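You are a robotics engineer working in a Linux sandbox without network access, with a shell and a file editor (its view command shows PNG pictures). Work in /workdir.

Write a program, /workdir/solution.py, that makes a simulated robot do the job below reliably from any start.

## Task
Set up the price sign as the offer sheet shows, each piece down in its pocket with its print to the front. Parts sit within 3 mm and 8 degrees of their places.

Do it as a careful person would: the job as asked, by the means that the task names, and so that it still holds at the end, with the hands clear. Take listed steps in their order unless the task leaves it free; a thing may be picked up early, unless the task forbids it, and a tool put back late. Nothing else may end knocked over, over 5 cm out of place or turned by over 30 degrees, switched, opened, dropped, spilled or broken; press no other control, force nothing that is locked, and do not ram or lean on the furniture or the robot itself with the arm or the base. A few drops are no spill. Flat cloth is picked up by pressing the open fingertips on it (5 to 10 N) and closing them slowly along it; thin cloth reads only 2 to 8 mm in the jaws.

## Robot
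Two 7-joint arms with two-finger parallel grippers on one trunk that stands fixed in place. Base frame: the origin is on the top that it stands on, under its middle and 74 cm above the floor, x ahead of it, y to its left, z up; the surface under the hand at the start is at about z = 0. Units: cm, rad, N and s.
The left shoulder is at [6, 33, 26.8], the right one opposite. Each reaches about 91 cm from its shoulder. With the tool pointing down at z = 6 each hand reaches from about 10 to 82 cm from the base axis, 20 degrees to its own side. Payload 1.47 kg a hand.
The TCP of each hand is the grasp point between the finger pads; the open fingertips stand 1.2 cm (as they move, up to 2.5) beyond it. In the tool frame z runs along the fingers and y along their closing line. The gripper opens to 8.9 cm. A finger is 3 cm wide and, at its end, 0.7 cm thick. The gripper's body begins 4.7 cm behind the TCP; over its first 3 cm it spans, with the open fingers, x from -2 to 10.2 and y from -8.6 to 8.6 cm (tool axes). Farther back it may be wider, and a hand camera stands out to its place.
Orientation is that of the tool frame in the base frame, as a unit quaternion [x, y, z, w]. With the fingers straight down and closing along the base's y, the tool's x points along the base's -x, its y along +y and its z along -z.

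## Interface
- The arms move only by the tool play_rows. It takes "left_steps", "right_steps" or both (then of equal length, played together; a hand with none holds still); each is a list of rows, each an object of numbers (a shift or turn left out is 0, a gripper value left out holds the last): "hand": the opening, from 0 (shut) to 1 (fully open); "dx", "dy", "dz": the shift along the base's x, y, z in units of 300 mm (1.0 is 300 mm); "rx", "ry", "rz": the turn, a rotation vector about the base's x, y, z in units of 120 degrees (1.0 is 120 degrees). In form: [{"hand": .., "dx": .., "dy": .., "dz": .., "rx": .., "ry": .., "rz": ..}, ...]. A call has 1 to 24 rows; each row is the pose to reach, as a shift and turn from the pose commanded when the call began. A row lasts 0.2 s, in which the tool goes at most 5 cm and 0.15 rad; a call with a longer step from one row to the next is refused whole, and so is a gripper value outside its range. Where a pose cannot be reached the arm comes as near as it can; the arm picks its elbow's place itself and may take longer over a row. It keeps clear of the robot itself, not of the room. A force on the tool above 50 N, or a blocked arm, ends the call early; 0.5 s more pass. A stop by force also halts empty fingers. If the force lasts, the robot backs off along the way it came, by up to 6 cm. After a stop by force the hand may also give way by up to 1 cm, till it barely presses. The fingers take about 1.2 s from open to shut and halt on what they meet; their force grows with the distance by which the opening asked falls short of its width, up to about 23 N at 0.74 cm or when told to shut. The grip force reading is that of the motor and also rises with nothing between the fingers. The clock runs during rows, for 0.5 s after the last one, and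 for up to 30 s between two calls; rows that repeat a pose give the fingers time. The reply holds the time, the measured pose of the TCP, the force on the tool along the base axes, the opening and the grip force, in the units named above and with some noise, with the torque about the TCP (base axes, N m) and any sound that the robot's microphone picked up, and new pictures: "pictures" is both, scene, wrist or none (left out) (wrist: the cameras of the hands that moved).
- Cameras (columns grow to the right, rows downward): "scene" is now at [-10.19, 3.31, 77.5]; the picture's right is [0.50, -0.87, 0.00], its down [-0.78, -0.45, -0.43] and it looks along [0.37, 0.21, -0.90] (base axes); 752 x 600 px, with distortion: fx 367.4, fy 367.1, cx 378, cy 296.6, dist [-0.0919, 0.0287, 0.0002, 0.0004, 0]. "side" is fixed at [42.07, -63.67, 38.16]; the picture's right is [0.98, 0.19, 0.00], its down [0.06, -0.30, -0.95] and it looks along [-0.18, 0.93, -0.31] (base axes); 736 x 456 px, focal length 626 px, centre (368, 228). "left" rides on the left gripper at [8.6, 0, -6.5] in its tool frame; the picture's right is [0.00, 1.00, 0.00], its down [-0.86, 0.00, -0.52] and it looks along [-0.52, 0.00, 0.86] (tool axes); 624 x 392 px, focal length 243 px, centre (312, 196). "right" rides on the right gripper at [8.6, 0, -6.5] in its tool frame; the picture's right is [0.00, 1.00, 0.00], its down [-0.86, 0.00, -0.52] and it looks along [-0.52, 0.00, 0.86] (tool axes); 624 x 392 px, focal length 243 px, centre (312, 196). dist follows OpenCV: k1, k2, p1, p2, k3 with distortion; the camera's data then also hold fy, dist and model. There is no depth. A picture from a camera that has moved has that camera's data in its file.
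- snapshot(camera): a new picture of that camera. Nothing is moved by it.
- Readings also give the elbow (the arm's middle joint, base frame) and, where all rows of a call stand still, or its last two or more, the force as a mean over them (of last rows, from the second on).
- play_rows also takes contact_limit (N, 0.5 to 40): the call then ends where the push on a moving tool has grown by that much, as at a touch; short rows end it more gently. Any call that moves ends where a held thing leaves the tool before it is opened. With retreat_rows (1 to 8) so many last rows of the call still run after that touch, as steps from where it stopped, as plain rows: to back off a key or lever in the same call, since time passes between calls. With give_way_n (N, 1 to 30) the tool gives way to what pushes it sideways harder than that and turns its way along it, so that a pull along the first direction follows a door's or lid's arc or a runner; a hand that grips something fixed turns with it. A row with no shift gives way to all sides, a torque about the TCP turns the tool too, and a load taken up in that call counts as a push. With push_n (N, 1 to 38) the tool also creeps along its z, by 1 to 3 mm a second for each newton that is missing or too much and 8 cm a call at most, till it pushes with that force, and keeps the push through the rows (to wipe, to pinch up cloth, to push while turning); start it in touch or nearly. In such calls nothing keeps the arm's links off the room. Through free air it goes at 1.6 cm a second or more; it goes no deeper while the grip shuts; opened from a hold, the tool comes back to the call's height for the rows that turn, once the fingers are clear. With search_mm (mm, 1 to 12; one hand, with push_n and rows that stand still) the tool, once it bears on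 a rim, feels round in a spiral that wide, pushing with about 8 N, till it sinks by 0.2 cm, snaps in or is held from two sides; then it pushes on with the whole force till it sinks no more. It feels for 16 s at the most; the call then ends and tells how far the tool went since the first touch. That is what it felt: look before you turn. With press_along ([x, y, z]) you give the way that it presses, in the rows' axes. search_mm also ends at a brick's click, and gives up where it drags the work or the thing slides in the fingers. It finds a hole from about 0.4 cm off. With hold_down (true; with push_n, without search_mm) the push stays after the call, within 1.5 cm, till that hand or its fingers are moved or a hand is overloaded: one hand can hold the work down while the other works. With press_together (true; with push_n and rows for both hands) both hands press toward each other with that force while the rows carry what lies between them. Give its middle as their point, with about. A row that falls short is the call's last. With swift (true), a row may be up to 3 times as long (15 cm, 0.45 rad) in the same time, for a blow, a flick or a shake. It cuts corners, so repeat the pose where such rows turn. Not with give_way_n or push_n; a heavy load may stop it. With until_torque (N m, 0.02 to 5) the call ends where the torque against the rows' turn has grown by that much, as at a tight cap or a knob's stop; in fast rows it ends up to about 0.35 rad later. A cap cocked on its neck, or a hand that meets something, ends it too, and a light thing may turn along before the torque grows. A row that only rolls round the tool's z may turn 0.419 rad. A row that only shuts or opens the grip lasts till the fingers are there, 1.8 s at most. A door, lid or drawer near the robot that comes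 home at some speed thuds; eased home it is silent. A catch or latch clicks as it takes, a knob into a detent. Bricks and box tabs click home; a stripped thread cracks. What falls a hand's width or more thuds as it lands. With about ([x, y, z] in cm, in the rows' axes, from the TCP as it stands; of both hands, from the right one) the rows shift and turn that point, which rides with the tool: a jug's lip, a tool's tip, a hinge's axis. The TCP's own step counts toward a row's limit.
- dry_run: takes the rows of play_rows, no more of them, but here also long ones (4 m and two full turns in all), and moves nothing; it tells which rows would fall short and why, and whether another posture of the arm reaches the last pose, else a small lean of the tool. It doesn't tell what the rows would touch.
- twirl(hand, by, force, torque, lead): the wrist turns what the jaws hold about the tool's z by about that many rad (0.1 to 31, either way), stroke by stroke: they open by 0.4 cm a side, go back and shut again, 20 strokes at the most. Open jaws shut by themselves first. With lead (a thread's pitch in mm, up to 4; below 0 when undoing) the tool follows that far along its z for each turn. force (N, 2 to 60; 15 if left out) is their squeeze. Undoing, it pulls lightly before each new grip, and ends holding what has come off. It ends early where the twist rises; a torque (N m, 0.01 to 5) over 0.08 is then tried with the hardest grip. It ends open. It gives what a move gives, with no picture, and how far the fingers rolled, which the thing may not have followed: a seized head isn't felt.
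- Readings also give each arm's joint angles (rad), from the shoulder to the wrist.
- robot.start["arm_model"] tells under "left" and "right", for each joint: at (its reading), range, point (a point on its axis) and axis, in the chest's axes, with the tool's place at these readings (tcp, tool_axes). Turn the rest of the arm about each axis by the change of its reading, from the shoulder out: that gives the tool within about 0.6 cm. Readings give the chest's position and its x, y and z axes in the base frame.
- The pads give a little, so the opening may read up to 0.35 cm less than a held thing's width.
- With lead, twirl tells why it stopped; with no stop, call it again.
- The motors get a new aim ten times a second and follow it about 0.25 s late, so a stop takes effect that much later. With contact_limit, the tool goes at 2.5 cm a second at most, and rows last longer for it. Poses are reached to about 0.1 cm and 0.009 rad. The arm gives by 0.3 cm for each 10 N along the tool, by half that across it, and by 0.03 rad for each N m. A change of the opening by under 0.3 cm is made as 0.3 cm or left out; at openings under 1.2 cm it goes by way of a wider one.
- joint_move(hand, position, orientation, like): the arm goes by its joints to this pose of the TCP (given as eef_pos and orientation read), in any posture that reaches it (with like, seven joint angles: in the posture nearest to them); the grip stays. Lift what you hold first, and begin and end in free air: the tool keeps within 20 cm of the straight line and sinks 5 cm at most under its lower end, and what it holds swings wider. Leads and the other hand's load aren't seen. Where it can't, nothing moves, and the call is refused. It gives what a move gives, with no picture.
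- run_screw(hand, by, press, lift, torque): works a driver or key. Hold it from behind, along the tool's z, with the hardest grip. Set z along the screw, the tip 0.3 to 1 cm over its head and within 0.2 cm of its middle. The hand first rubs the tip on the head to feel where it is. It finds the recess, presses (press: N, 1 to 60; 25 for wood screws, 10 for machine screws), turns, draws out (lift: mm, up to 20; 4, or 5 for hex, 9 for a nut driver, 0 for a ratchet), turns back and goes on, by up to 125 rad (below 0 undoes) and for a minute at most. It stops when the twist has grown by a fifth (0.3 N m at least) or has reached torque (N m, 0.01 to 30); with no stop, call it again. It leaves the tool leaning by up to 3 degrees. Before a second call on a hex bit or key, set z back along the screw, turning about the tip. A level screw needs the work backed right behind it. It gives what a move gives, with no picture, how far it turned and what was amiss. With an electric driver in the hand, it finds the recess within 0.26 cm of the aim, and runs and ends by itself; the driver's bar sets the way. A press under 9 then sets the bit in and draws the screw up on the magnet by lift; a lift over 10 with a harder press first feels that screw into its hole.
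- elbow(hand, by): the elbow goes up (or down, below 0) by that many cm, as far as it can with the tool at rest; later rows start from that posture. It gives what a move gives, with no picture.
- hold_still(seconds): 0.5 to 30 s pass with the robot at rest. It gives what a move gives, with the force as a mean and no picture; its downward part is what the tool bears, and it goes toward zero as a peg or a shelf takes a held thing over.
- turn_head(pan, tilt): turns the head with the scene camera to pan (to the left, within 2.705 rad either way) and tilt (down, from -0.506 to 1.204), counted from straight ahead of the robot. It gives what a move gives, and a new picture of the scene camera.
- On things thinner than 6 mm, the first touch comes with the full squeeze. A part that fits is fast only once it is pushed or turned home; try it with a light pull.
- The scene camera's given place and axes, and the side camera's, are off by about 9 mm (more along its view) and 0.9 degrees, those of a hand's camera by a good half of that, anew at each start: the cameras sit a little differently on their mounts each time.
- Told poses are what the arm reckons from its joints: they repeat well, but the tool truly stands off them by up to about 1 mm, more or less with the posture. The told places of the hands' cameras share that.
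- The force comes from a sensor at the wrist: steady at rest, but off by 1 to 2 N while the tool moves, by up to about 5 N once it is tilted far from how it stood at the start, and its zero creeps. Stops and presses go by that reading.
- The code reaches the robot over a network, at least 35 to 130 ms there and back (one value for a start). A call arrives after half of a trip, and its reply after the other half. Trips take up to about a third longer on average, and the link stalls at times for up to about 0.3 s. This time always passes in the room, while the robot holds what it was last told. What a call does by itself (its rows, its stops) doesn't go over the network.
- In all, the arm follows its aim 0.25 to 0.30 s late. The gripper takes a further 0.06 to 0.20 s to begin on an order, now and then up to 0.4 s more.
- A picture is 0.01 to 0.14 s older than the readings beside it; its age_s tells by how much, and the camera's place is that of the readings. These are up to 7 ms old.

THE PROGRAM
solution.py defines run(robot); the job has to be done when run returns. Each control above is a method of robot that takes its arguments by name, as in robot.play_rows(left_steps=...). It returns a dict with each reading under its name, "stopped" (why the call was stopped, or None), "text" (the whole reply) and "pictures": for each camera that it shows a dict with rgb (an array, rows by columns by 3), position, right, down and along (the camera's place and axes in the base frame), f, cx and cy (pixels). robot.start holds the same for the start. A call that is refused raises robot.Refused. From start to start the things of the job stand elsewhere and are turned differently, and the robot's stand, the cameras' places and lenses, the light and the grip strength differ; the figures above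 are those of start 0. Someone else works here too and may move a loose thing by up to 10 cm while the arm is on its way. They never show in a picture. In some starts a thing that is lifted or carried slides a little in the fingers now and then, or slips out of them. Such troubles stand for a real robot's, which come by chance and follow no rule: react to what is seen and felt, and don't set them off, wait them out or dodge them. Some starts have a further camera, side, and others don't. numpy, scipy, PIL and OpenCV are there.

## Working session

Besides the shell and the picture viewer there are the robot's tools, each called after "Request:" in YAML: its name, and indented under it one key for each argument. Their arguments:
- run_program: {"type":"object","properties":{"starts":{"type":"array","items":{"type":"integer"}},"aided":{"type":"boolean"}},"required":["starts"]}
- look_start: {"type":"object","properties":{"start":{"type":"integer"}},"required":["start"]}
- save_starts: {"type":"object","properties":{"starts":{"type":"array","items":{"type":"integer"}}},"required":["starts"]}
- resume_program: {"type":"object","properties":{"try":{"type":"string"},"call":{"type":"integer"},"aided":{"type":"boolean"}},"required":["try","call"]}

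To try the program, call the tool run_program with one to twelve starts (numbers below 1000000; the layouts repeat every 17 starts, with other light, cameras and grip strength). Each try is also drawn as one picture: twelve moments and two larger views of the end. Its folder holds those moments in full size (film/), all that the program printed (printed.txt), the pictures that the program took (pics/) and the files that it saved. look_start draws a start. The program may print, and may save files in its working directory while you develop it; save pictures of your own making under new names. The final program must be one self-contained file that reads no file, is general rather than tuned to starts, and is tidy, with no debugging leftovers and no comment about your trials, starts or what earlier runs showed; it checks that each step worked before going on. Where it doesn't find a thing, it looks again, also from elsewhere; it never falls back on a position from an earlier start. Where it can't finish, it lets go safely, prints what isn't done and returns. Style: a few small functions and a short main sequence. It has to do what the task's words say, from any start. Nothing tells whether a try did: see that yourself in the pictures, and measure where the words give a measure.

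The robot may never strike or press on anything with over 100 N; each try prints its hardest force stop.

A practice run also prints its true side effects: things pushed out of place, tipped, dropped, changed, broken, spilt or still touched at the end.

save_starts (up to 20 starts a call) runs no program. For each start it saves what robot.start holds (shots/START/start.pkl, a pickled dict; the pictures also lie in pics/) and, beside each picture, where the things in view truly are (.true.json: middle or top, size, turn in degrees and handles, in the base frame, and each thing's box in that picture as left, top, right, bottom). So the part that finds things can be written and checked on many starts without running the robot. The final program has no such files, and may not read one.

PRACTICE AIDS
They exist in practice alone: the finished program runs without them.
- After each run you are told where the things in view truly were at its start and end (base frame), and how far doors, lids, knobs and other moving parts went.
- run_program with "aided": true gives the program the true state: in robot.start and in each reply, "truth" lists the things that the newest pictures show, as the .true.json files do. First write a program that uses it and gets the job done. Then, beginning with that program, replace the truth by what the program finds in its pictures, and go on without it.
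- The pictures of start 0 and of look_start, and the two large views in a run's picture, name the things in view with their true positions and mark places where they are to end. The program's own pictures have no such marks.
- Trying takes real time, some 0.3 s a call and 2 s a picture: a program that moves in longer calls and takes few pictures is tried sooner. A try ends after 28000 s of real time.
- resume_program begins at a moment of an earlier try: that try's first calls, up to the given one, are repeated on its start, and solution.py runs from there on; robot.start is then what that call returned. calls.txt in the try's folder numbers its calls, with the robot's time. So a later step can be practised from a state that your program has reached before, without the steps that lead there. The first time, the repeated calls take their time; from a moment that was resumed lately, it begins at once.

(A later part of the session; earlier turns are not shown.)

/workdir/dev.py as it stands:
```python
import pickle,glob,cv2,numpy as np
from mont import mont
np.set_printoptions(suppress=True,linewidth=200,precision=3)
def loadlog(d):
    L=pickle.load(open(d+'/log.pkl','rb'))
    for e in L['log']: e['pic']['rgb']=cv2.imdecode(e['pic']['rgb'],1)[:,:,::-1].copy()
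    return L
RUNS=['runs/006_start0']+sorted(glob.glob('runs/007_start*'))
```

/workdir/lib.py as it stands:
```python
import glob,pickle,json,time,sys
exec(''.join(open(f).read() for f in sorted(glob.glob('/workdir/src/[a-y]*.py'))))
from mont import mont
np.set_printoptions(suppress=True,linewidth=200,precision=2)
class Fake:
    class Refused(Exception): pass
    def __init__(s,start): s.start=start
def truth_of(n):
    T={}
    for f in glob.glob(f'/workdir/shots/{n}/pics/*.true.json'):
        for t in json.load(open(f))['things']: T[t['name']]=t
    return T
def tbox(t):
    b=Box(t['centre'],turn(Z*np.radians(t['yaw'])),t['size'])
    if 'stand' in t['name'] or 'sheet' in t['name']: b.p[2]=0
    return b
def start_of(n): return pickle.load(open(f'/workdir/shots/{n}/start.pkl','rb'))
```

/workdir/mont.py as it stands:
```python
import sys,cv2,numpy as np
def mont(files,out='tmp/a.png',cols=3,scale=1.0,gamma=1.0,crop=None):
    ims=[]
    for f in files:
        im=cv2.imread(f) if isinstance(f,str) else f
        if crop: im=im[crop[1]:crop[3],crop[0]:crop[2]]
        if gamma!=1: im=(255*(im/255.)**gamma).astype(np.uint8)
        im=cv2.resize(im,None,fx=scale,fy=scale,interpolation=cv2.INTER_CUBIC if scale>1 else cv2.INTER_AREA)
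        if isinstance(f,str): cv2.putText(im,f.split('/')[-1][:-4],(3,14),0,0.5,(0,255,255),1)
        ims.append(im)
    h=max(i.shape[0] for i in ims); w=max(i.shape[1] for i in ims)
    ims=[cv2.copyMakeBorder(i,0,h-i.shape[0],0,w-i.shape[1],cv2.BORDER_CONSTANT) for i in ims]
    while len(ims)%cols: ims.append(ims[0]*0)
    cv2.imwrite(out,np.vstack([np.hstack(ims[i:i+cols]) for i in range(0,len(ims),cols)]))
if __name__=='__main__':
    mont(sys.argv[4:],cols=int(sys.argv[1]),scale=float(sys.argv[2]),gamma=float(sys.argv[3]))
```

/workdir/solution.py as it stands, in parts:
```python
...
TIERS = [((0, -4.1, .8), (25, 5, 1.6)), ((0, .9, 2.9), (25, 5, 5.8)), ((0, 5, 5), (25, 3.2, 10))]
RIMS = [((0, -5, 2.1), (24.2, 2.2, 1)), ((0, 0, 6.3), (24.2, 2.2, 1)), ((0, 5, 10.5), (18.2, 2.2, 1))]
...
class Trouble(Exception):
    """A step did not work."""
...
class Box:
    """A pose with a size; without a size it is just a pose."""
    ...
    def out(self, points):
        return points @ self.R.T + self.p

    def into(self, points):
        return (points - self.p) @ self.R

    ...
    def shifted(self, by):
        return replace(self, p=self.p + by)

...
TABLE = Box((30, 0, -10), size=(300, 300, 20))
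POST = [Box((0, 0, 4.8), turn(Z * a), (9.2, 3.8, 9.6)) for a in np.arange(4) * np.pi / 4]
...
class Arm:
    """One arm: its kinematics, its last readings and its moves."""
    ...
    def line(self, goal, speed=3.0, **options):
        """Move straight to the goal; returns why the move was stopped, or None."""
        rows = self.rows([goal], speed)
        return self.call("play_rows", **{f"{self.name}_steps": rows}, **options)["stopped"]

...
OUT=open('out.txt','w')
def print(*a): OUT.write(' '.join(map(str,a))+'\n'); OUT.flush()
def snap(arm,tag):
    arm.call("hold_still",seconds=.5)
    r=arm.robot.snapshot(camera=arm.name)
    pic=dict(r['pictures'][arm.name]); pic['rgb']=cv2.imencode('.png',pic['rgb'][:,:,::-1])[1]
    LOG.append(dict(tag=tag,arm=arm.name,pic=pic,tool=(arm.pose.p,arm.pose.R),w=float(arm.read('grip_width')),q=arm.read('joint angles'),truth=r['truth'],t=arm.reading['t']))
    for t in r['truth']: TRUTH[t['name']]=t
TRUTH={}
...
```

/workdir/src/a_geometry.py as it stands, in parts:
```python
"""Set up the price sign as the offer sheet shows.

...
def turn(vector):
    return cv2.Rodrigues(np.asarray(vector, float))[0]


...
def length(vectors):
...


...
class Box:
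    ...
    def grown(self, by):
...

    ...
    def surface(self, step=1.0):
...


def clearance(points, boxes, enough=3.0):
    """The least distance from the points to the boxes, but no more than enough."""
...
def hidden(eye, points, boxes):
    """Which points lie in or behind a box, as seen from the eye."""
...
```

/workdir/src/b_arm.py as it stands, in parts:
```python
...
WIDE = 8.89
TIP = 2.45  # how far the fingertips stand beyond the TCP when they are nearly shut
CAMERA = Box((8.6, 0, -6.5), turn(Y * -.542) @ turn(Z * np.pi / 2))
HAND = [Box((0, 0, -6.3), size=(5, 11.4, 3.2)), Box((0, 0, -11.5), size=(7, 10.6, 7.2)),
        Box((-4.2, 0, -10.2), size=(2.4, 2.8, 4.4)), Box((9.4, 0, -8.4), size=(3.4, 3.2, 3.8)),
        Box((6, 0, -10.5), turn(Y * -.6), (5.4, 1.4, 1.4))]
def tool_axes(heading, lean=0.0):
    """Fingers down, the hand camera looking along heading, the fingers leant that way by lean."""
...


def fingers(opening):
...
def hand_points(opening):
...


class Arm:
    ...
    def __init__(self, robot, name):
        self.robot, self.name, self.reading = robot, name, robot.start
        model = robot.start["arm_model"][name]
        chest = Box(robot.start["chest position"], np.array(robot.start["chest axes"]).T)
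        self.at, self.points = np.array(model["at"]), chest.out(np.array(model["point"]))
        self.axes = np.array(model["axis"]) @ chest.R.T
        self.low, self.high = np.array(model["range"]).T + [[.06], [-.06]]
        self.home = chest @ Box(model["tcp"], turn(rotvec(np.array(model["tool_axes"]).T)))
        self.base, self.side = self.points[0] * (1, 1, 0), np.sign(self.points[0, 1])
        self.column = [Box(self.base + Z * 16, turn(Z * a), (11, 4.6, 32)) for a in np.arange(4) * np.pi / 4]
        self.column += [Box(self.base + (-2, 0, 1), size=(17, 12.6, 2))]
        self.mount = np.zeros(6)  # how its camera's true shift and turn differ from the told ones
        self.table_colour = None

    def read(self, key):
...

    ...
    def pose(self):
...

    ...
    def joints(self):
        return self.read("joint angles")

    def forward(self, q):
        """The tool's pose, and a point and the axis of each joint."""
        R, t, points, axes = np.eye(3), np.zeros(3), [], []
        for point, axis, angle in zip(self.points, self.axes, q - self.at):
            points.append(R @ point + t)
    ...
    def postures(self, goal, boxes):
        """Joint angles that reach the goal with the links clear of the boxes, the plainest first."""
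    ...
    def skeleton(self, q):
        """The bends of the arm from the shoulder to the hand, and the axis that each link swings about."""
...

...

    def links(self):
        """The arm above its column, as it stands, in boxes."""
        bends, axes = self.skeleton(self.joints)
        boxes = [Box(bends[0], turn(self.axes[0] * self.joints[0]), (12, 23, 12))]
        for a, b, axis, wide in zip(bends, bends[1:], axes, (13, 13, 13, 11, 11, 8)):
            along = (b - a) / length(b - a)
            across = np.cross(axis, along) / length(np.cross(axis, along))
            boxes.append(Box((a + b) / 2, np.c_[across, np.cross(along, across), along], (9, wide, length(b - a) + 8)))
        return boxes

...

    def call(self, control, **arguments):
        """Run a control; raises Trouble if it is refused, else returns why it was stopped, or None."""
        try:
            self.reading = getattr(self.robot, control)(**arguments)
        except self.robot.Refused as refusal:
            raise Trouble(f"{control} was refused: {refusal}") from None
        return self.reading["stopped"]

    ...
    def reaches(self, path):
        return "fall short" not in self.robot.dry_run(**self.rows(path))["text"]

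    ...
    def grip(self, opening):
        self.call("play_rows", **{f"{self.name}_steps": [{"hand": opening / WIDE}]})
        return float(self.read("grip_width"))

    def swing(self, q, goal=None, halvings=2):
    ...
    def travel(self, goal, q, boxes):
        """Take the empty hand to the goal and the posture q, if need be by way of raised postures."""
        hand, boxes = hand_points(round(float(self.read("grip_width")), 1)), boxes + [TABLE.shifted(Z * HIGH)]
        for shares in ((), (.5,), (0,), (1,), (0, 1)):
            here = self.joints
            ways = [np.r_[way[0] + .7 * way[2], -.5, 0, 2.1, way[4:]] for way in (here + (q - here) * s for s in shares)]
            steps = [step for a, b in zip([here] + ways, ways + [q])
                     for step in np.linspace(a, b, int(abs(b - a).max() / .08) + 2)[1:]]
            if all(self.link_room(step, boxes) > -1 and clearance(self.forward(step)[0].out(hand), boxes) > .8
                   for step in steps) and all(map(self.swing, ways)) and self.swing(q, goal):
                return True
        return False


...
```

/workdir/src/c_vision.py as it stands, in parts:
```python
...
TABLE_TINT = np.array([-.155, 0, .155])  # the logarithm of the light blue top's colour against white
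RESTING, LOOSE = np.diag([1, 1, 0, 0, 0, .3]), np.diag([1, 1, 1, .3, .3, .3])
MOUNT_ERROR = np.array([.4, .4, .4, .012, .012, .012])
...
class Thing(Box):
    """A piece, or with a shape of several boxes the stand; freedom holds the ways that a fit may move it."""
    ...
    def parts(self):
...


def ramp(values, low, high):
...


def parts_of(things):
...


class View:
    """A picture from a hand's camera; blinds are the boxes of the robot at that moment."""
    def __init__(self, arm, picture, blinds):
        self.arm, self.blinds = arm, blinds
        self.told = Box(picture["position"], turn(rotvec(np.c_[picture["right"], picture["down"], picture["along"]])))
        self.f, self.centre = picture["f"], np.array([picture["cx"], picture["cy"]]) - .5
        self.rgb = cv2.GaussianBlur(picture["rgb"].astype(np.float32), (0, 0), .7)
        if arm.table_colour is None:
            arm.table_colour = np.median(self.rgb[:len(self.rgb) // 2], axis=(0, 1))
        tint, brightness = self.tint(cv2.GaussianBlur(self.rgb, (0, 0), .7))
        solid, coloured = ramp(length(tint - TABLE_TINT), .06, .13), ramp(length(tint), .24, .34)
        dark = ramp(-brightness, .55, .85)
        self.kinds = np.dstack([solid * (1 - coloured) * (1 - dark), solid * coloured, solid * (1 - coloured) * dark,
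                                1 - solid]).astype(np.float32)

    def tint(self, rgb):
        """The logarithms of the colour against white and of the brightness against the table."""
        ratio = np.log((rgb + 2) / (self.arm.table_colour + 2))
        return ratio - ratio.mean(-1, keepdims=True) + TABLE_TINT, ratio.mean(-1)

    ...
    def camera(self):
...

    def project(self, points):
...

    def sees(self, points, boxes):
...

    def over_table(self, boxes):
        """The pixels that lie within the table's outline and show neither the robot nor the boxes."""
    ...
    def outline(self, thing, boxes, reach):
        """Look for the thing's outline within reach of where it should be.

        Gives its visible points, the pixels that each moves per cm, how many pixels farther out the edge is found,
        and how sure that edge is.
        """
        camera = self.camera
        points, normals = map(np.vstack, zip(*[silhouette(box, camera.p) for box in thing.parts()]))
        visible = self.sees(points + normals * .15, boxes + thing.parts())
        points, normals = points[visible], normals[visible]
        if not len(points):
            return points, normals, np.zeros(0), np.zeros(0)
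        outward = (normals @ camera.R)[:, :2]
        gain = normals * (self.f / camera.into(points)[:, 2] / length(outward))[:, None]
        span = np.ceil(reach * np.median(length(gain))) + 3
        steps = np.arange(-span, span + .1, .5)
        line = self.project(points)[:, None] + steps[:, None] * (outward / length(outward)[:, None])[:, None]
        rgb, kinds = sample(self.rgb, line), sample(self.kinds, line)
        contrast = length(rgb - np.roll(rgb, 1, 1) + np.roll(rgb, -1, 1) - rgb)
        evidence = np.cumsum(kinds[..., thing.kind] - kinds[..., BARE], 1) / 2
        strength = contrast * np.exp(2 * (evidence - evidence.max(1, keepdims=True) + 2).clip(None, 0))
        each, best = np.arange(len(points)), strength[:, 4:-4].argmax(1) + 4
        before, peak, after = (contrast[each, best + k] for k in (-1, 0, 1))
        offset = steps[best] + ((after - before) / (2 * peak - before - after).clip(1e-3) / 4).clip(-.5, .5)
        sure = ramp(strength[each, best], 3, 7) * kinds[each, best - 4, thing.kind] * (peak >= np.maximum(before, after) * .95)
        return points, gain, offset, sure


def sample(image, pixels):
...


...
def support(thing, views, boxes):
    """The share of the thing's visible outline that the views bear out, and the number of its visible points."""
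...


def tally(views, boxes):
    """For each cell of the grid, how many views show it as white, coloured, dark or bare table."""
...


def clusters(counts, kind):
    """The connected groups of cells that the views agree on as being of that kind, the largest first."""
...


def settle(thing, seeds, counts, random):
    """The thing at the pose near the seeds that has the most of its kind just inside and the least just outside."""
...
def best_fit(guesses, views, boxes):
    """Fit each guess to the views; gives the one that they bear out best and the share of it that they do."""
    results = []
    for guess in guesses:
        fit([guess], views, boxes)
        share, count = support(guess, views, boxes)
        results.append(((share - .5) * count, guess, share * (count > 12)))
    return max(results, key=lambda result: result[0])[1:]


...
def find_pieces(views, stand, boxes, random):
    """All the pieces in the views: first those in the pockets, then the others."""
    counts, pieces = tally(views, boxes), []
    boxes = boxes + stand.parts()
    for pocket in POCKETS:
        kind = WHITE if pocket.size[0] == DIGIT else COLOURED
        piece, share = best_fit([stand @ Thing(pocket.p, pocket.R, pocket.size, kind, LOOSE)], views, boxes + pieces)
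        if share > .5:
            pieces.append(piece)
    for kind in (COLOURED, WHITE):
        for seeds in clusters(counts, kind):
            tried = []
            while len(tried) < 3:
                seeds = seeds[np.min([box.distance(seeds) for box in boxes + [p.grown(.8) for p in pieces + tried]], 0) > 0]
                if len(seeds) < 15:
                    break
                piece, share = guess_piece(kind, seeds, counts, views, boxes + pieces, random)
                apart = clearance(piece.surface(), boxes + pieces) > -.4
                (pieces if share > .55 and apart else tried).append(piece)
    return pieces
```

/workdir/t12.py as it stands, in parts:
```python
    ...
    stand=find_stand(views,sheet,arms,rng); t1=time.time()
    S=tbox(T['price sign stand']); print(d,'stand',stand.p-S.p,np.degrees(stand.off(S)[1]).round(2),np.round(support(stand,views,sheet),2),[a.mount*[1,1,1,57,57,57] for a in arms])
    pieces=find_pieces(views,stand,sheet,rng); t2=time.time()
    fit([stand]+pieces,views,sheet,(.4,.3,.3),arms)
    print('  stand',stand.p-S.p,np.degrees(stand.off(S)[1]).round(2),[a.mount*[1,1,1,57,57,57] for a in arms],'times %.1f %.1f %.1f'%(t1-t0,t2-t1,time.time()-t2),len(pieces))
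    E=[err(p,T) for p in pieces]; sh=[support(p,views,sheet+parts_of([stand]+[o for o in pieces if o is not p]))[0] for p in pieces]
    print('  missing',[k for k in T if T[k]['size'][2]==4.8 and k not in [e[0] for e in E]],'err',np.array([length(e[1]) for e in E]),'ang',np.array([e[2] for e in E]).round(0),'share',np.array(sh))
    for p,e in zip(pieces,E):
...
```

```bash
cd /workdir && cat > dbg.py <<'E'
from lib import *
def setq(a,q,w=8.89,tool=None):
    t=Box(*tool) if tool else a.forward(q)[0]; a.reading={a.name+'_joint angles':q,a.name+'_eef_pos':t.p,a.name+'_orientation':Rotation.from_matrix(t.R).as_quat(),a.name+'_grip_width':w}
def draw(view,things,boxes,reach=.4,s=2):
    im=cv2.resize(np.uint8(view.rgb[:,:,::-1]),None,fx=s,fy=s,interpolation=cv2.INTER_CUBIC)
    for t in things:
        P,g,off,sure=view.outline(t,boxes+parts_of(o for o in things if o is not t),reach)
        if not len(P): continue
        uv=view.project(P); uv2=view.project(P+g/length(g)[:,None]**2*off[:,None])
        for a,b,w in zip(uv,uv2,sure):
            a=tuple(np.int32((a+.5)*s)); b=tuple(np.int32((b+.5)*s))
            if w>.1: cv2.line(im,a,b,(0,int(255*w),255-int(255*w)),1)
            cv2.circle(im,a,1,(0,255,255) if w>.1 else (255,0,255),-1)
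    return im
def kinds(view,boxes):
    k=view.kinds; im=k[...,0:1]*np.array([255,255,255])+k[...,1:2]*np.array([0,0,255])+k[...,3:]*np.array([200,120,0])
    m=view.over_table(boxes)[...,None]; return np.uint8(im*(.5+.5*m)+(1-m)*np.array([0,60,0]))
def oldviews(d):
    from dev import loadlog
    L=loadlog(d); r=Fake(L['start']); arms=[Arm(r,n) for n in('left','right')]; T={}; views=[]
    for t in L['start']['truth']: T[t['name']]=t
    for e in L['log']:
        if e['tag']!='survey': continue
        for t in e['truth']: T[t['name']]=t
        a=arms[e['arm']=='right']; setq(a,e['q'],e['w'],e['tool'])
        views.append(View(a,e['pic'],POST+arms[0].column+arms[1].column+a.links()[:-1]+[a.pose@f for f in fingers(e['w'])]))
    return arms,views,T,L
E
python3 - <<'E'
from dbg import *
from dev import RUNS
arms,views,T,L=oldviews(RUNS[0]); sheet=[tbox(T['offer sheet'])@b for b in SHEET]; rng=np.random.default_rng(0)
counts=tally(views,sheet); C=clusters(counts,DARK); print([(len(c),c.mean(0)) for c in C[:4]],T['price sign stand'])
stand=settle(Thing(size=(25,13.2,11),kind=DARK,shape=TIERS+RIMS),C[0],counts,rng); print(stand.p,stand.R[0])
stand,sh=best_fit([stand,replace(stand,R=turn(Z*np.pi)@stand.R)],views,sheet); print(stand.p,stand.R[0],sh)
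fit([stand],views,sheet,(1.2,1,.8,.6,.4,.3),arms); print(stand.p,support(stand,views,sheet),[a.mount for a in arms])
mont([draw(views[0],[stand],sheet)[100:500,200:1000],draw(views[1],[stand],sheet)[200:600,200:1000],kinds(views[0],sheet),kinds(views[1],sheet)],cols=2)
E
```

```text
[(20961, array([32.952, 19.641,  6.099], dtype=float32)), (3, array([20.  , 41.5 ,  3.25], dtype=float32)), (3, array([20.  , 44.  ,  3.75], dtype=float32)), (3, array([37.833, 23.5  ,  0.417], dtype=float32))] {'name': 'price sign stand', 'centre': [32.0, 20.3, 5.5], 'size': [25.0, 13.2, 11.0], 'yaw': -90.0, 'tilt': 0, 'foot_top_z': [0.0, 11.0]}
[31.646 20.711  0.   ] [-0.002  1.     0.   ]
[31.718 20.504  0.   ] [-0.02  1.    0.  ] 0.1501971804849231
[32.014 20.305  0.   ] (np.float64(0.28783110661715333), 2082) [array([ 0.118,  0.277,  0.184, -0.009,  0.   , -0.003]), array([ 0.168, -0.03 ,  0.088,  0.002,  0.001,  0.001])]
```

View /workdir/tmp/a.png

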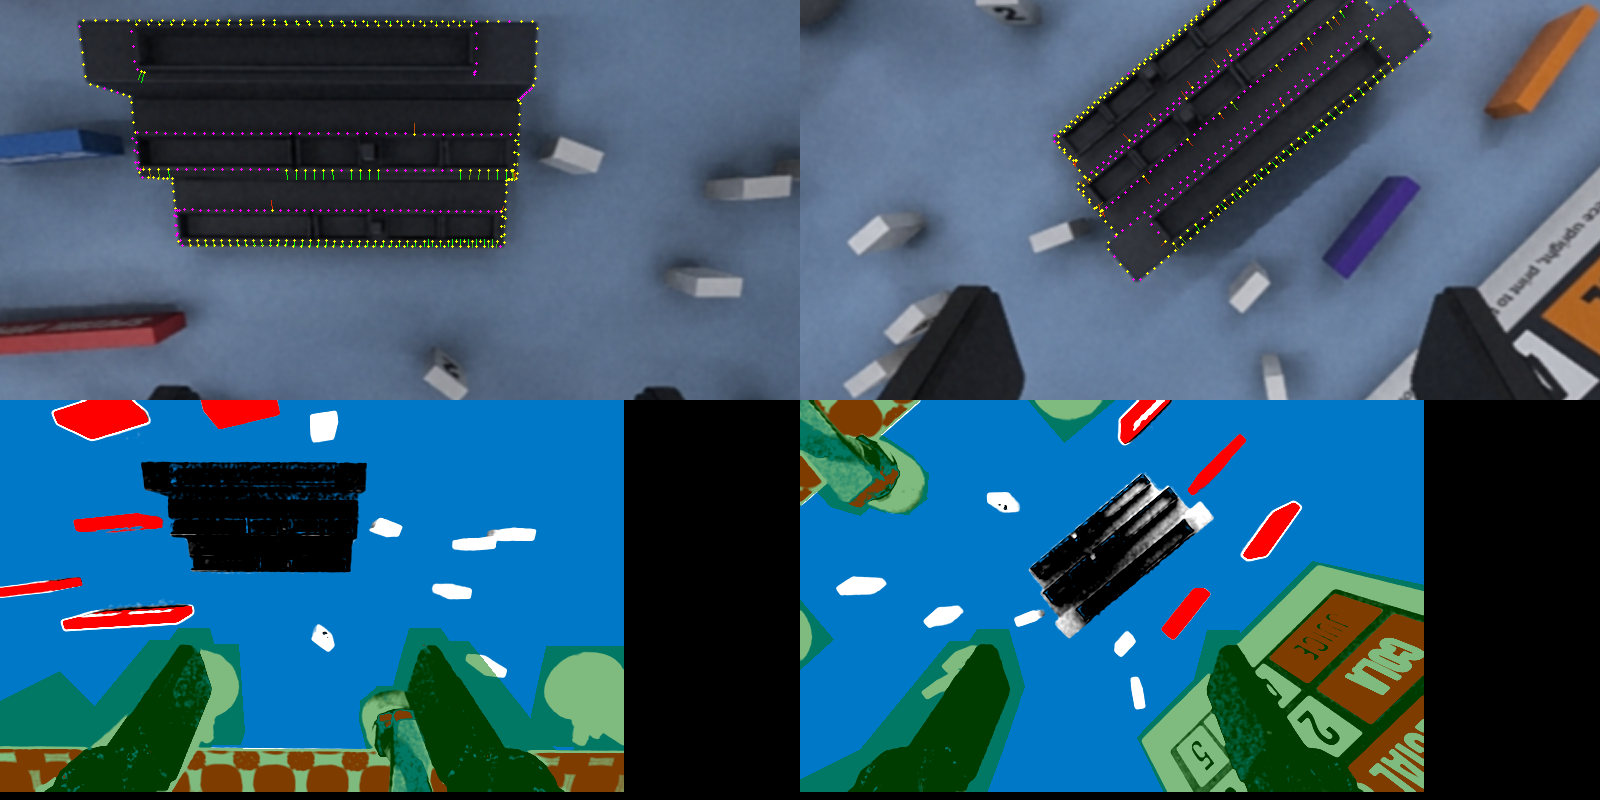

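```bash
cd /workdir && python3 - <<'E'
s=open('src/c_vision.py').read()
s=s.replace('''        visible = self.sees(points + normals * .15, boxes + thing.parts())
''','''        visible = self.sees(points + normals * .15, boxes)
        if thing.shape:
            visible &= ~hidden(camera.p, 3 * (points + normals * .15) - 2 * camera.p, thing.parts())
''')
s=s.replace("* kinds[each, best - 4, thing.kind] *","* (kinds[each, best - 4] @ LIKENESS[thing.kind]) *")
s=s.replace("RESTING, LOOSE","LIKENESS = np.array([[1, 0, .3, 0], [0, 1, 0, 0], [.5, 0, 1, 0]])  # white may lie in shade, and dark may gleam\nRESTING, LOOSE",1)
open('src/c_vision.py','w').write(s)
E
time timeout 550 python3 -u t12.py 0 3 5
```

```text
runs/006_start0 stand [0.014 0.004 0.   ] 0.04 [  0.59 858.  ] [array([ 0.14 ,  0.282,  0.173, -0.484, -0.027, -0.142]), array([ 0.121, -0.051,  0.032,  0.145,  0.093, -0.041])]
real	9m10.010s
user	9m9.595s
sys	0m0.390s
```

```bash
cd /workdir && python3 - <<'E'
s=open('src/c_vision.py').read()
s=s.replace("apart = clearance(piece.surface(), boxes + pieces) > -.4","apart = clearance(piece.grown(-.5).surface(), boxes + pieces) > 0")
open('src/c_vision.py','w').write(s)
E
time timeout 150 python3 -u t12.py 0 3 5
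```

```text
runs/006_start0 stand [0.014 0.004 0.   ] 0.04 [  0.59 858.  ] [array([ 0.14 ,  0.282,  0.173, -0.484, -0.027, -0.142]), array([ 0.121, -0.051,  0.032,  0.145,  0.093, -0.041])]
  stand [0.012 0.003 0.   ] 0.01 [array([ 0.15 ,  0.3  ,  0.271, -0.423, -0.066, -0.156]), array([ 0.015, -0.005,  0.116,  0.243,  0.168, -0.036])] times 1.4 12.3 0.3 13
  missing [] err [0.12  0.072 0.065 0.042 0.087 0.066 0.02  0.082 0.045 0.021 0.024 0.052 0.065] ang [0. 0. 0. 0. 0. 1. 0. 1. 0. 0. 0. 1. 0.] share [0.89  0.925 0.975 0.842 0.921 0.836 0.866 0.73  0.811 0.803 0.802 0.872 0.894]
runs/007_start3 stand [ 0.022 -0.017  0.   ] 0.08 [  0.52 983.  ] [array([ 0.07 , -0.14 , -0.389, -0.11 , -0.365,  0.228]), array([ 0.151,  0.263,  0.107, -0.024,  0.36 ,  0.073])]
  stand [0.042 0.002 0.   ] 0.06 [array([-0.004, -0.148, -0.157, -0.046, -0.276,  0.263]), array([-0.171,  0.25 ,  0.142,  0.017,  0.637,  0.138])] times 1.3 24.0 0.4 15
  missing [] err [ 0.041  0.029  0.047  0.067  0.016 17.675  0.014  0.089  0.09   0.054  0.095  0.139  0.093  0.045 10.216] ang [ 0.  0.  0.  1.  0. 63.  1.  2.  1.  0.  1.  1.  2.  1. 16.] share [0.868 0.952 0.811 0.993 0.87  0.497 0.755 0.695 0.883 0.874 0.854 0.86  0.9   0.896 1.   ]
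   BAD ('number five block', array([-16.602,  -0.813,   6.01 ]), np.float64(63.09008415729631), np.False_) [-4.502 -5.113  8.41 ] [17.   1.4  4.8] [-0.657 -0.738 -0.15 ]
   BAD ('cola plate', array([-8.325, -5.921,  0.   ]), np.float64(15.970916667401124), np.False_) [-2.725  3.279  2.4  ] [3.2 1.4 4.8] [0. 0. 1.]Traceback (most recent call last):
  File "/workdir/t12.py", line 18, in <module>
    S=tbox(T['price sign stand']); print(d,'stand',stand.p-S.p,np.degrees(stand.off(S)[1]).round(2),np.round(support(stand,views,sheet),2),[a.mount*[1,1,1,57,57,57] for a in arms])
                                                   ^^^^^^^
AttributeError: 'NoneType' object has no attribute 'p'

real	0m44.246s
user	0m44.364s
sys	0m0.493s
```

```bash
cd /workdir && python3 - <<'E'
from dbg import *
from dev import RUNS
arms,views,T,L=oldviews(RUNS[5]); sheet=[tbox(T['offer sheet'])@b for b in SHEET]; rng=np.random.default_rng(0)
counts=tally(views,sheet); C=clusters(counts,DARK); print([(len(c),c.mean(0)) for c in C[:4]],T['price sign stand'])
stand=settle(Thing(size=(25,13.2,11),kind=DARK,shape=TIERS+RIMS),C[0],counts,rng); print(stand.p,stand.R[0])
stand,sh=best_fit([stand,replace(stand,R=turn(Z*np.pi)@stand.R)],views,sheet); print(stand.p,stand.R[0],sh)
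fit([stand],views,sheet,(1.2,1,.8,.6,.4,.3),arms); print(stand.p,support(stand,views,sheet),[a.mount for a in arms])
ims=[]
for v in views:
    sh,n=support(stand,[v],sheet); print(round(sh,2),n,end='; ')
    if n>80:
        c=np.int32(v.project(stand.p+Z*5)*3); im=cv2.copyMakeBorder(draw(v,[stand],sheet,s=3),400,400,400,400,0); ims.append(im[c[1]+150:c[1]+650,c[0]:c[0]+800])
mont(ims[:4],cols=2,gamma=.7)
E
```

```text
[(19900, array([32.83 ,  5.423,  6.361], dtype=float32)), (102, array([35.23 , 15.74 , 14.132], dtype=float32)), (5, array([37.5 , -1.2 ,  0.35], dtype=float32)), (4, array([32. , 12. , 12.5], dtype=float32))] {'name': 'price sign stand', 'centre': [32.0, 5.3, 5.5], 'size': [25.0, 13.2, 11.0], 'yaw': -90.0, 'tilt': 0, 'foot_top_z': [0.0, 11.0]}
[31.838  5.342  0.   ] [0.002 1.    0.   ]
[31.829  5.002  0.   ] [-0.01  1.    0.  ] 0.30965252037874885
[31.942  5.202  0.   ] (np.float64(0.48718571389602866), 827) [array([-0.092,  0.002, -0.362, -0.005, -0.004, -0.013]), array([-0.04 , -0.146, -0.222,  0.004,  0.001,  0.   ])]
0.82 159; 0.68 113; 0.12 65; 0.52 103; 0.46 25; 0.49 164; 0.25 119; 0.01 15; 0.18 64; 0.0 0; 
```

View /workdir/tmp/a.png

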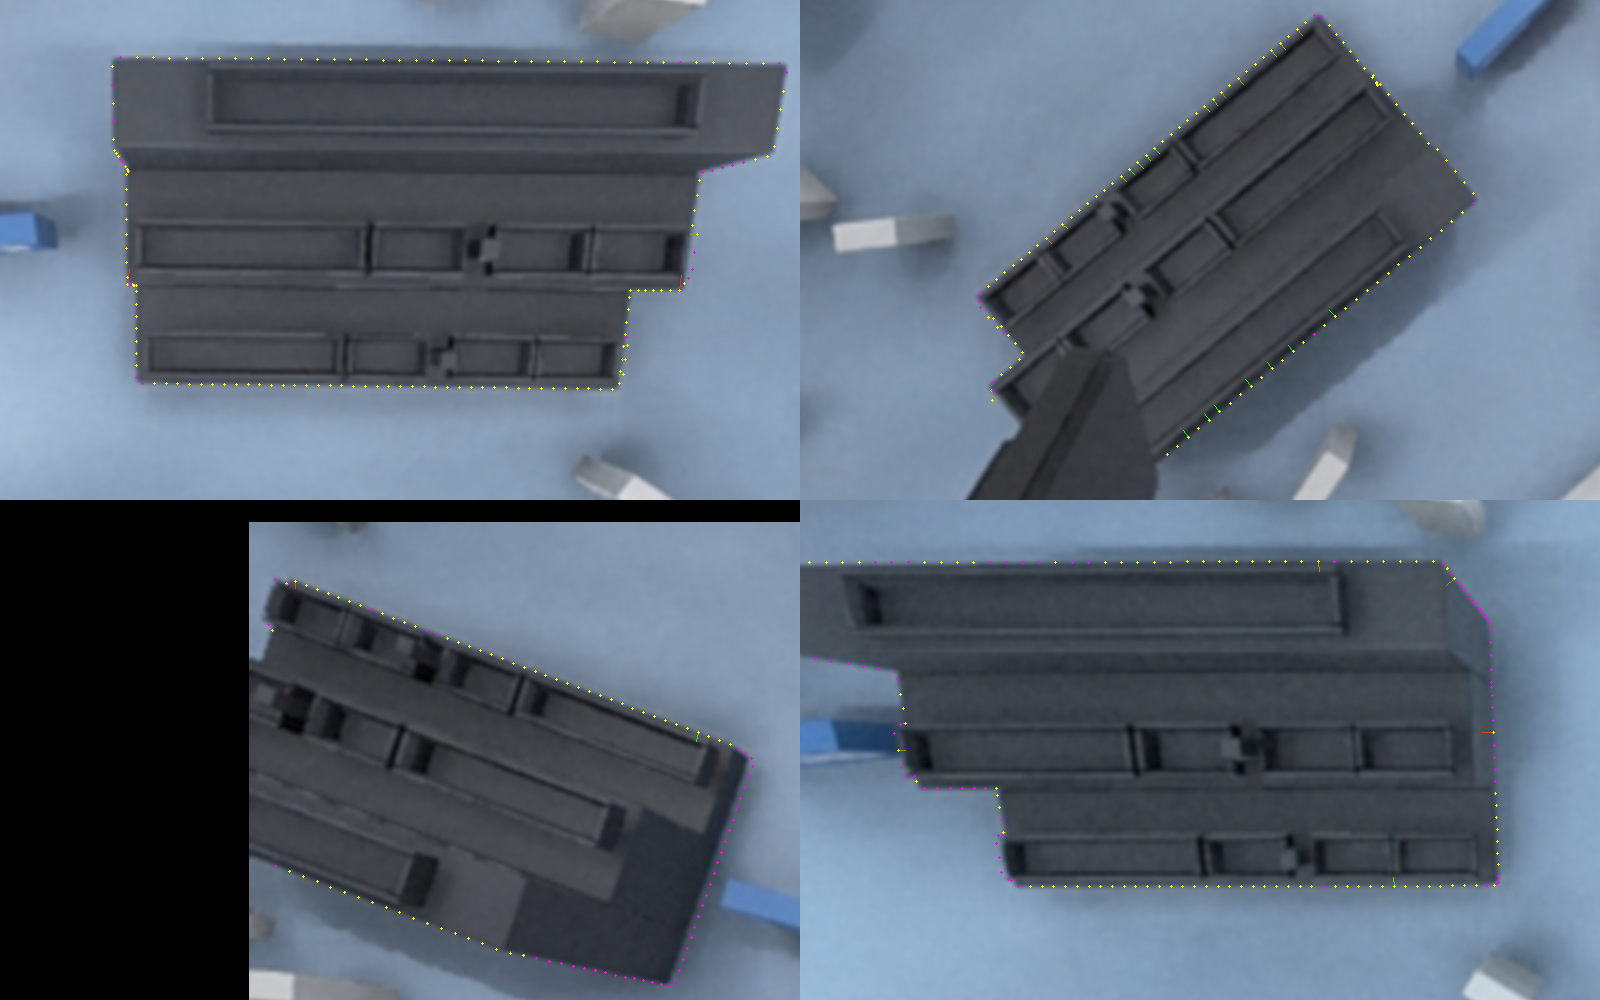

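```bash
cd /workdir && python3 - <<'E'
s=open('src/c_vision.py').read()
s=s.replace('''        dark = ramp(-brightness, .55, .85)
        self.kinds = np.dstack([solid * (1 - coloured) * (1 - dark), solid * coloured, solid * (1 - coloured) * dark,
                                1 - solid]).astype(np.float32)
''','''        coloured *= solid
        dark = ramp(-brightness, .6, .9) * (1 - coloured)
        light = 1 - coloured - dark
        self.kinds = np.float32(np.dstack([light * solid, coloured, dark, light * (1 - solid)]))
''')
s=s.replace("(rgb + 2) / (self.arm.table_colour + 2)","(rgb + 4) / (self.arm.table_colour + 4)")
s=s.replace("share * (count > 12)","share * min(1, count / 50)")
s=s.replace("    boxes = boxes + stand.parts()\n","    boxes = boxes + stand.parts()\n")
open('src/c_vision.py','w').write(s)
s=open('t12.py').read()
s=s.replace("pieces=find_pieces(views,stand,sheet,rng)","pieces=find_pieces(views,stand,sheet+POST+arms[0].column+arms[1].column,rng)")
s=s.replace("S=tbox(T['price sign stand']); print(d,'stand',stand.p-S.p,np.degrees(stand.off(S)[1]).round(2),np.round(support(stand,views,sheet),2),[a.mount*[1,1,1,57,57,57] for a in arms])","S=tbox(T['price sign stand']); s0=np.round(support(stand,views,sheet),2)")
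s=s.replace("print('  stand',stand.p-S.p,np.degrees(stand.off(S)[1]).round(2),[a.mount*[1,1,1,57,57,57] for a in arms],","print(d,s0,'stand',(stand.p-S.p).round(2),np.degrees(stand.off(S)[1]).round(2),")
s=s.replace("np.array([length(e[1]) for e in E]),'ang',np.array([e[2] for e in E]).round(0),'share',np.array(sh))","np.sort([length(e[1]) for e in E])[-4:].round(2),'ang',np.sort([e[2] for e in E])[-4:].round(1),'share',np.sort(sh)[:5].round(2))")
open('t12.py','w').write(s)
E
export OMP_NUM_THREADS=1; (timeout 200 python3 -u t12.py 0 1 2 3 > tmp/o1.txt 2>&1 & timeout 200 python3 -u t12.py 4 5 6 7 8 > tmp/o2.txt 2>&1; wait); cat tmp/o1.txt tmp/o2.txt
```

```text
runs/006_start0 [  0.86 852.  ] stand [ 0.01 -0.02  0.  ] 0.01 times 1.5 12.6 0.3 13
  missing [] err [0.08 0.08 0.09 0.12] ang [0.4 0.5 0.7 1. ] share [0.73 0.81 0.82 0.82 0.84]
runs/007_start1 [  0.77 814.  ] stand [0.02 0.03 0.  ] 0.06 times 1.4 19.2 0.3 13
  missing [] err [0.07 0.07 0.09 0.09] ang [0.9 1.2 1.5 1.6] share [0.68 0.7  0.8  0.8  0.81]
runs/007_start2 [  0.87 880.  ] stand [0.09 0.09 0.  ] 0.01 times 1.5 13.8 0.3 13
  missing [] err [0.11 0.13 0.15 0.15] ang [1.3 1.6 1.9 2.1] share [0.77 0.78 0.81 0.82 0.84]
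runs/007_start3 [  0.78 982.  ] stand [0.08 0.04 0.  ] 0.02 times 1.6 19.6 0.3 13
  missing [] err [0.09 0.09 0.09 0.14] ang [1.1 1.1 1.4 1.8] share [0.72 0.73 0.76 0.86 0.86]
runs/007_start4 [  0.74 808.  ] stand [ 0.01 -0.07  0.  ] 0.06 times 1.5 15.0 0.3 13
  missing [] err [0.08 0.09 0.12 0.14] ang [0.4 0.6 1.5 2.6] share [0.76 0.77 0.77 0.79 0.8 ]
runs/007_start5 [  0.76 829.  ] stand [-0.02 -0.07  0.  ] 0.0 times 1.3 13.3 0.3 13
  missing [] err [0.12 0.12 0.13 0.14] ang [0.6 0.7 0.7 1.2] share [0.78 0.78 0.79 0.79 0.81]
runs/007_start6 [  0.74 869.  ] stand [-0.08 -0.    0.  ] 0.03 times 1.3 17.9 0.4 13
  missing [] err [0.14 0.14 0.16 0.21] ang [0.5 0.5 0.6 2. ] share [0.77 0.8  0.81 0.82 0.85]
runs/007_start7 [  0.75 823.  ] stand [-0.   -0.07  0.  ] 0.05 times 1.5 13.3 0.3 13
  missing [] err [0.09 0.1  0.12 0.15] ang [0.6 0.8 1.1 1.5] share [0.73 0.8  0.8  0.82 0.82]
runs/007_start8 [  0.86 899.  ] stand [0.04 0.04 0.  ] 0.09 times 1.4 22.8 0.3 13
  missing ['tea plate'] err [ 0.07  0.07  0.1  21.62] ang [ 1.   1.2  1.5 23.1] share [0.55 0.69 0.79 0.83 0.83]
   BAD ('offer header', array([20.563,  6.455, -1.7  ]), np.float64(23.147153138675353), np.False_) [70.863  7.355  0.7  ] [3.2 1.4 4.8] [0. 1. 0.]
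```

```bash
cd /workdir && python3 - <<'E'
s=open('src/b_arm.py').read()
old=s[s.index("    def links(self):"):s.index("    def call(self")]
new='''    def boxes(self, q, opening):
        """The arm above its column and its hand, in boxes."""
        bends, axes = self.skeleton(q)
        boxes = [Box(bends[0], turn(self.axes[0] * q[0]), (12, 23, 12))]
        for a, b, axis, wide in zip(bends, bends[1:], axes, (13, 13, 13, 11, 11, 8)):
            along = (b - a) / length(b - a)
            across = np.cross(axis, along) / length(np.cross(axis, along))
            boxes.append(Box((a + b) / 2, np.c_[across, np.cross(along, across), along], (9, wide, length(b - a) + 8)))
        tool = self.forward(q)[0]
        return boxes + [tool @ box for box in HAND + fingers(opening)]

'''
s=s.replace(old,new)
s=s.replace('''        return self.read("joint angles")
''','''        return self.read("joint angles")

    @property
    def opening(self):
        return round(float(self.read("grip_width")), 1)
''')
s=s.replace('hand_points(round(float(self.read("grip_width")), 1))','hand_points(self.opening)')
s=s.replace('''        self.call("play_rows", **{f"{self.name}_steps": [{"hand": opening / WIDE}]})
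        return float(self.read("grip_width"))
''','''        self.call("play_rows", **{f"{self.name}_steps": [{"hand": opening / WIDE}]})
''')
s=s.replace("TIP = 2.45","PARKED = np.array([-1.5, -.7, 0, 2.3, 0, 1.5, 0])  # joint angles: folded up and turned outward\nTIP = 2.45")
open('src/b_arm.py','w').write(s)
E
cat > src/d_reading.py <<'E'


# ---------------------------------------------------------------- reading the print

PANEL = SHEET[0] @ Box((0, 0, -.5), size=(35.6, .4, 20.6))  # the dark drawing of the sign on the sheet
SHARP = 4.0  # pixels per cm at which print can be read


def find_sheet(views):
    """The sheet, found by the dark panel with its row of cells, or None."""
    foot = PANEL.out(Z * -PANEL.size[2] / 2)
    for view in views:
        contours, tree = cv2.findContours(np.uint8(view.kinds[..., DARK] > .4), cv2.RETR_CCOMP, cv2.CHAIN_APPROX_SIMPLE)
        areas, camera = np.array([cv2.contourArea(contour) for contour in contours]), view.camera
        for index in np.flatnonzero(areas > 4000):
            corners = cv2.approxPolyDP(cv2.convexHull(contours[index]), .15 * areas[index] ** .5, True)[:, 0]
            if len(corners) != 4 or (areas[tree[0, :, 3] == index] > areas[index] / 60).sum() < 4:
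                continue
            rays = np.c_[(corners - view.centre) / view.f, np.ones(4)] @ camera.R.T
            a, b = (camera.p + ray * (foot[2] - camera.p[2]) / ray[2] for ray in rays[np.argsort(rays[:, 2] / length(rays))[:2]])
            right = (b - a) * np.sign(np.cross(b - a, a - camera.p)[2])
            R = turn(Z * np.arctan2(right[1], right[0]))
            sheet = Thing((a + b) / 2 - R @ foot, R, (42, 19.3, 26.5), shape=SHEET)
            if abs(length(right) - PANEL.size[0]) < 4:
                return sheet
    return None


def face_points(box, margin, step=.1):
    """A grid over the box's front, from its top left."""
    wide, high = box.size[[0, 2]] / 2 - margin
    x, z = np.meshgrid(np.arange(-wide, wide + step / 2, step), np.arange(high, -high - step / 2, -step))
    return box.out(np.dstack([x, np.full_like(x, -box.size[1] / 2 - .03), z]))


def sharpness(eye, f, box):
    """The pixels per cm that the box's front has, seen from the eye, where it is most foreshortened."""
    return -f * box.into(eye)[1] / length(eye - box.p) ** 2


def best_picture(box, views, boxes, margin):
    """The sharpest clear picture of the box's front: its sharpness, its view and the picture."""
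    for view in sorted(views, key=lambda view: -sharpness(view.camera.p, view.f, box)):
        sharp = sharpness(view.camera.p, view.f, box)
        if sharp > 2 and view.sees(face_points(box, 1.1, .5).reshape(-1, 3), boxes).all():
            return sharp, view, sample(view.rgb, view.project(face_points(box, margin)))
    return 0, None, None
E
cat > src/f_cell.py <<'E'


# ---------------------------------------------------------------- the work cell

# Where the left hand looks from: TCP, heading and lean in degrees. The right hand takes the mirror images.
SURVEY = [((47, 53, 33), -120, 0), ((46, 42, 33), -150, 20), ((50, 28, 38), 165, 5), ((33, 30, 33), 150, 10),
          ((37, 20, 33), 0, 35), ((15, 5, 33), 30, -5), ((12, 57, 33), -60, 10)]
UNSEEN = [TABLE.shifted(Z * 18), Box((90, 0, 0), size=(64, 300, 58))]  # kept clear of until the table is surveyed


class Cell:
    """Both arms and what is known of the things on the table."""

    def __init__(self, robot):
        self.arms = [Arm(robot, name) for name in ("left", "right")]
        self.random = np.random.default_rng(0)
        self.posts = POST + self.arms[0].column + self.arms[1].column
        self.sheet, self.stand, self.pieces, self.views = None, None, [], []

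    def other(self, arm):
        return self.arms[arm is self.arms[0]]

    def things(self, but=None):
        return parts_of(thing for thing in (self.sheet, self.stand, *self.pieces) if thing and thing is not but)

    def obstacles(self, arm, but=None):
        """What the arm has to keep clear of while the other one is parked."""
        return [TABLE] + self.posts + self.things(but) + self.other(arm).boxes(PARKED, WIDE) + UNSEEN * (not self.pieces)

    def park(self, arm):
        other = self.other(arm)
        if abs(arm.joints - PARKED).max() > .2 and not arm.travel(
                arm.forward(PARKED)[0], PARKED, self.obstacles(arm) + other.boxes(other.joints, other.opening)):
            raise Trouble(f"the {arm.name} arm finds no way to park")

    def go(self, arm, goal, postures=None):
        """Bring the arm's empty hand to the goal; tells whether it could."""
        boxes = self.obstacles(arm)
        if clearance(goal.out(hand_points(arm.opening)), boxes) < 1:
            return False
        for q in itertools.islice(postures or arm.postures(goal, boxes), 2):
            self.park(self.other(arm))
            if arm.travel(goal, q, boxes):
                return True
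        return False

    def look(self, arm):
        picture, other = arm.robot.snapshot(camera=arm.name)["pictures"][arm.name], self.other(arm)
        blinds = self.posts + other.boxes(other.joints, other.opening) + arm.boxes(arm.joints, WIDE)[:5]
        return View(arm, picture, blinds + [arm.pose @ box for box in fingers(arm.opening)])

    def look_round(self, jitter):
        for arm in self.arms:
            arm.grip(WIDE)
            for place, heading, lean in SURVEY:
                shift, spin = self.random.uniform(-1, 1, 3) * (4, 4, 0), self.random.uniform(-20, 20)
                R = tool_axes(np.radians(heading * arm.side + spin * jitter), np.radians(lean))
                if self.go(arm, Box(np.array(place) * (1, arm.side, 1) + shift * jitter, R)):
                    self.views.append(self.look(arm))

    def look_at(self, face, arms):
        """Take a picture of the face from the best place within reach; tells whether there was one."""
        boxes, points, places = self.posts + self.things(), face_points(face, .9, .5).reshape(-1, 3), []
        for heading, lean, distance in itertools.product(np.radians(range(0, 360, 15)), np.radians((40, 25, 10, -5)), (17, 22, 28)):
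            R = tool_axes(heading, lean)
            eye = face.p - R @ CAMERA.R @ (0, -.22, .975) * distance
            sharp = sharpness(eye, self.views[0].f, face)
            if sharp > SHARP + .3 and min(length(view.camera.p - eye) for view in self.views) > 4:
                places.append((min(sharp, 6) + distance / 40 + sharp / 20, eye, Box(eye - R @ CAMERA.p, R)))
        for _, eye, goal in sorted(places, key=lambda place: -place[0]):
            for arm in arms if not hidden(eye, points, boxes).any() else []:
                if length(goal.p - arm.base) < 65 and self.go(arm, goal):
                    self.views.append(self.look(arm))
                    return True
        return False
E
cat > src/z_dev.py <<'E'

# ---- dev harness
import pickle,time,traceback
LOG=[]; OUT=open('out.txt','w'); TRUTH={}; TAG=['']
def say(*a): OUT.write(' '.join(map(str,a))+'\n'); OUT.flush()
np.set_printoptions(suppress=True,linewidth=200,precision=2)
class Spy:
    def __init__(s,robot): s.robot=robot; s.start=robot.start; s.Refused=robot.Refused; s.t=0
    def __getattr__(s,k):
        f=getattr(s.robot,k)
        def g(**kw):
            try: r=f(**kw)
            except s.robot.Refused as e:
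                say('   REFUSED',k,np.array(kw.get('position',0)),np.array(kw.get('like',0)),str(e)[:150]); raise
            for t in r.get('truth') or []: TRUTH[t['name']]=t
            s.t=r.get('t',s.t)
            if r.get('stopped'): say('   STOPPED',k,'t',s.t,r['stopped'][:120])
            if k=='dry_run' and 'fall short' in r['text']: say('   SHORT',r['text'][:260].replace('\n',' '))
            if k=='snapshot': s.last=r
            return r
        return g
_look=Cell.look
def look(self,arm):
    v=_look(self,arm); r=arm.robot.last; pic=dict(r['pictures'][arm.name]); pic['rgb']=cv2.imencode('.png',pic['rgb'][:,:,::-1])[1]
    LOG.append(dict(tag=sys._getframe(1).f_code.co_name,arm=arm.name,pic=pic,tool=(arm.pose.p,arm.pose.R),w=arm.opening,q=arm.joints,oq=self.other(arm).joints,truth=r.get('truth'),t=arm.reading['t'],mount=arm.mount.copy(),blinds=[(b.p,b.R,b.size) for b in v.blinds]))
    return v
Cell.look=look
import sys
def run(robot):
    robot=Spy(robot)
    try: run_(robot)
    except Exception: say(traceback.format_exc()); print('EXCEPTION')
    finally: pickle.dump(dict(log=LOG,start={k:v for k,v in robot.start.items() if k!='pictures'}),open('log.pkl','wb'))
def run_(robot):
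    for t in robot.start['truth']: TRUTH[t['name']]=t
    c=Cell(robot); c.look_round(0); say('views',len(c.views),robot.t)
    def tb(n):
        t=TRUTH[n]; return Thing(np.array(t['centre'])*(1,1,t['size'][2]<6),turn(Z*np.radians(t['yaw'])),t['size'])
    c.sheet=replace(tb('offer sheet'),shape=SHEET); c.stand=replace(tb('price sign stand'),shape=TIERS+RIMS)
    c.pieces=[tb(n) for n in TRUTH if TRUTH[n]['size'][2]<6]
    for p in sorted(c.pieces,key=lambda p:p.p[1]):
        s=best_picture(p,c.views,c.things(p),0)[0]
        if s<SHARP:
            t0=time.process_time(); ok=c.look_at(p,sorted(c.arms,key=lambda a:length(a.base-p.p))); say('look',p.p,round(s,1),ok,round(best_picture(p,c.views,c.things(p),0)[0],1),LOG[-1]['arm'],LOG[-1]['q'],robot.t,round(time.process_time()-t0,1))
    for a in c.arms: c.park(a)
E
cat > build.sh <<'E'
#!/bin/bash
cd /workdir; if [ "$1" = dev ]; then cat src/[a-y]*.py src/z_dev.py > solution.py; else cat src/[a-y]*.py > solution.py; fi; python3 -m py_compile solution.py && wc -l solution.py
E
chmod +x build.sh; ./build.sh dev
```

```text
739 solution.py
```

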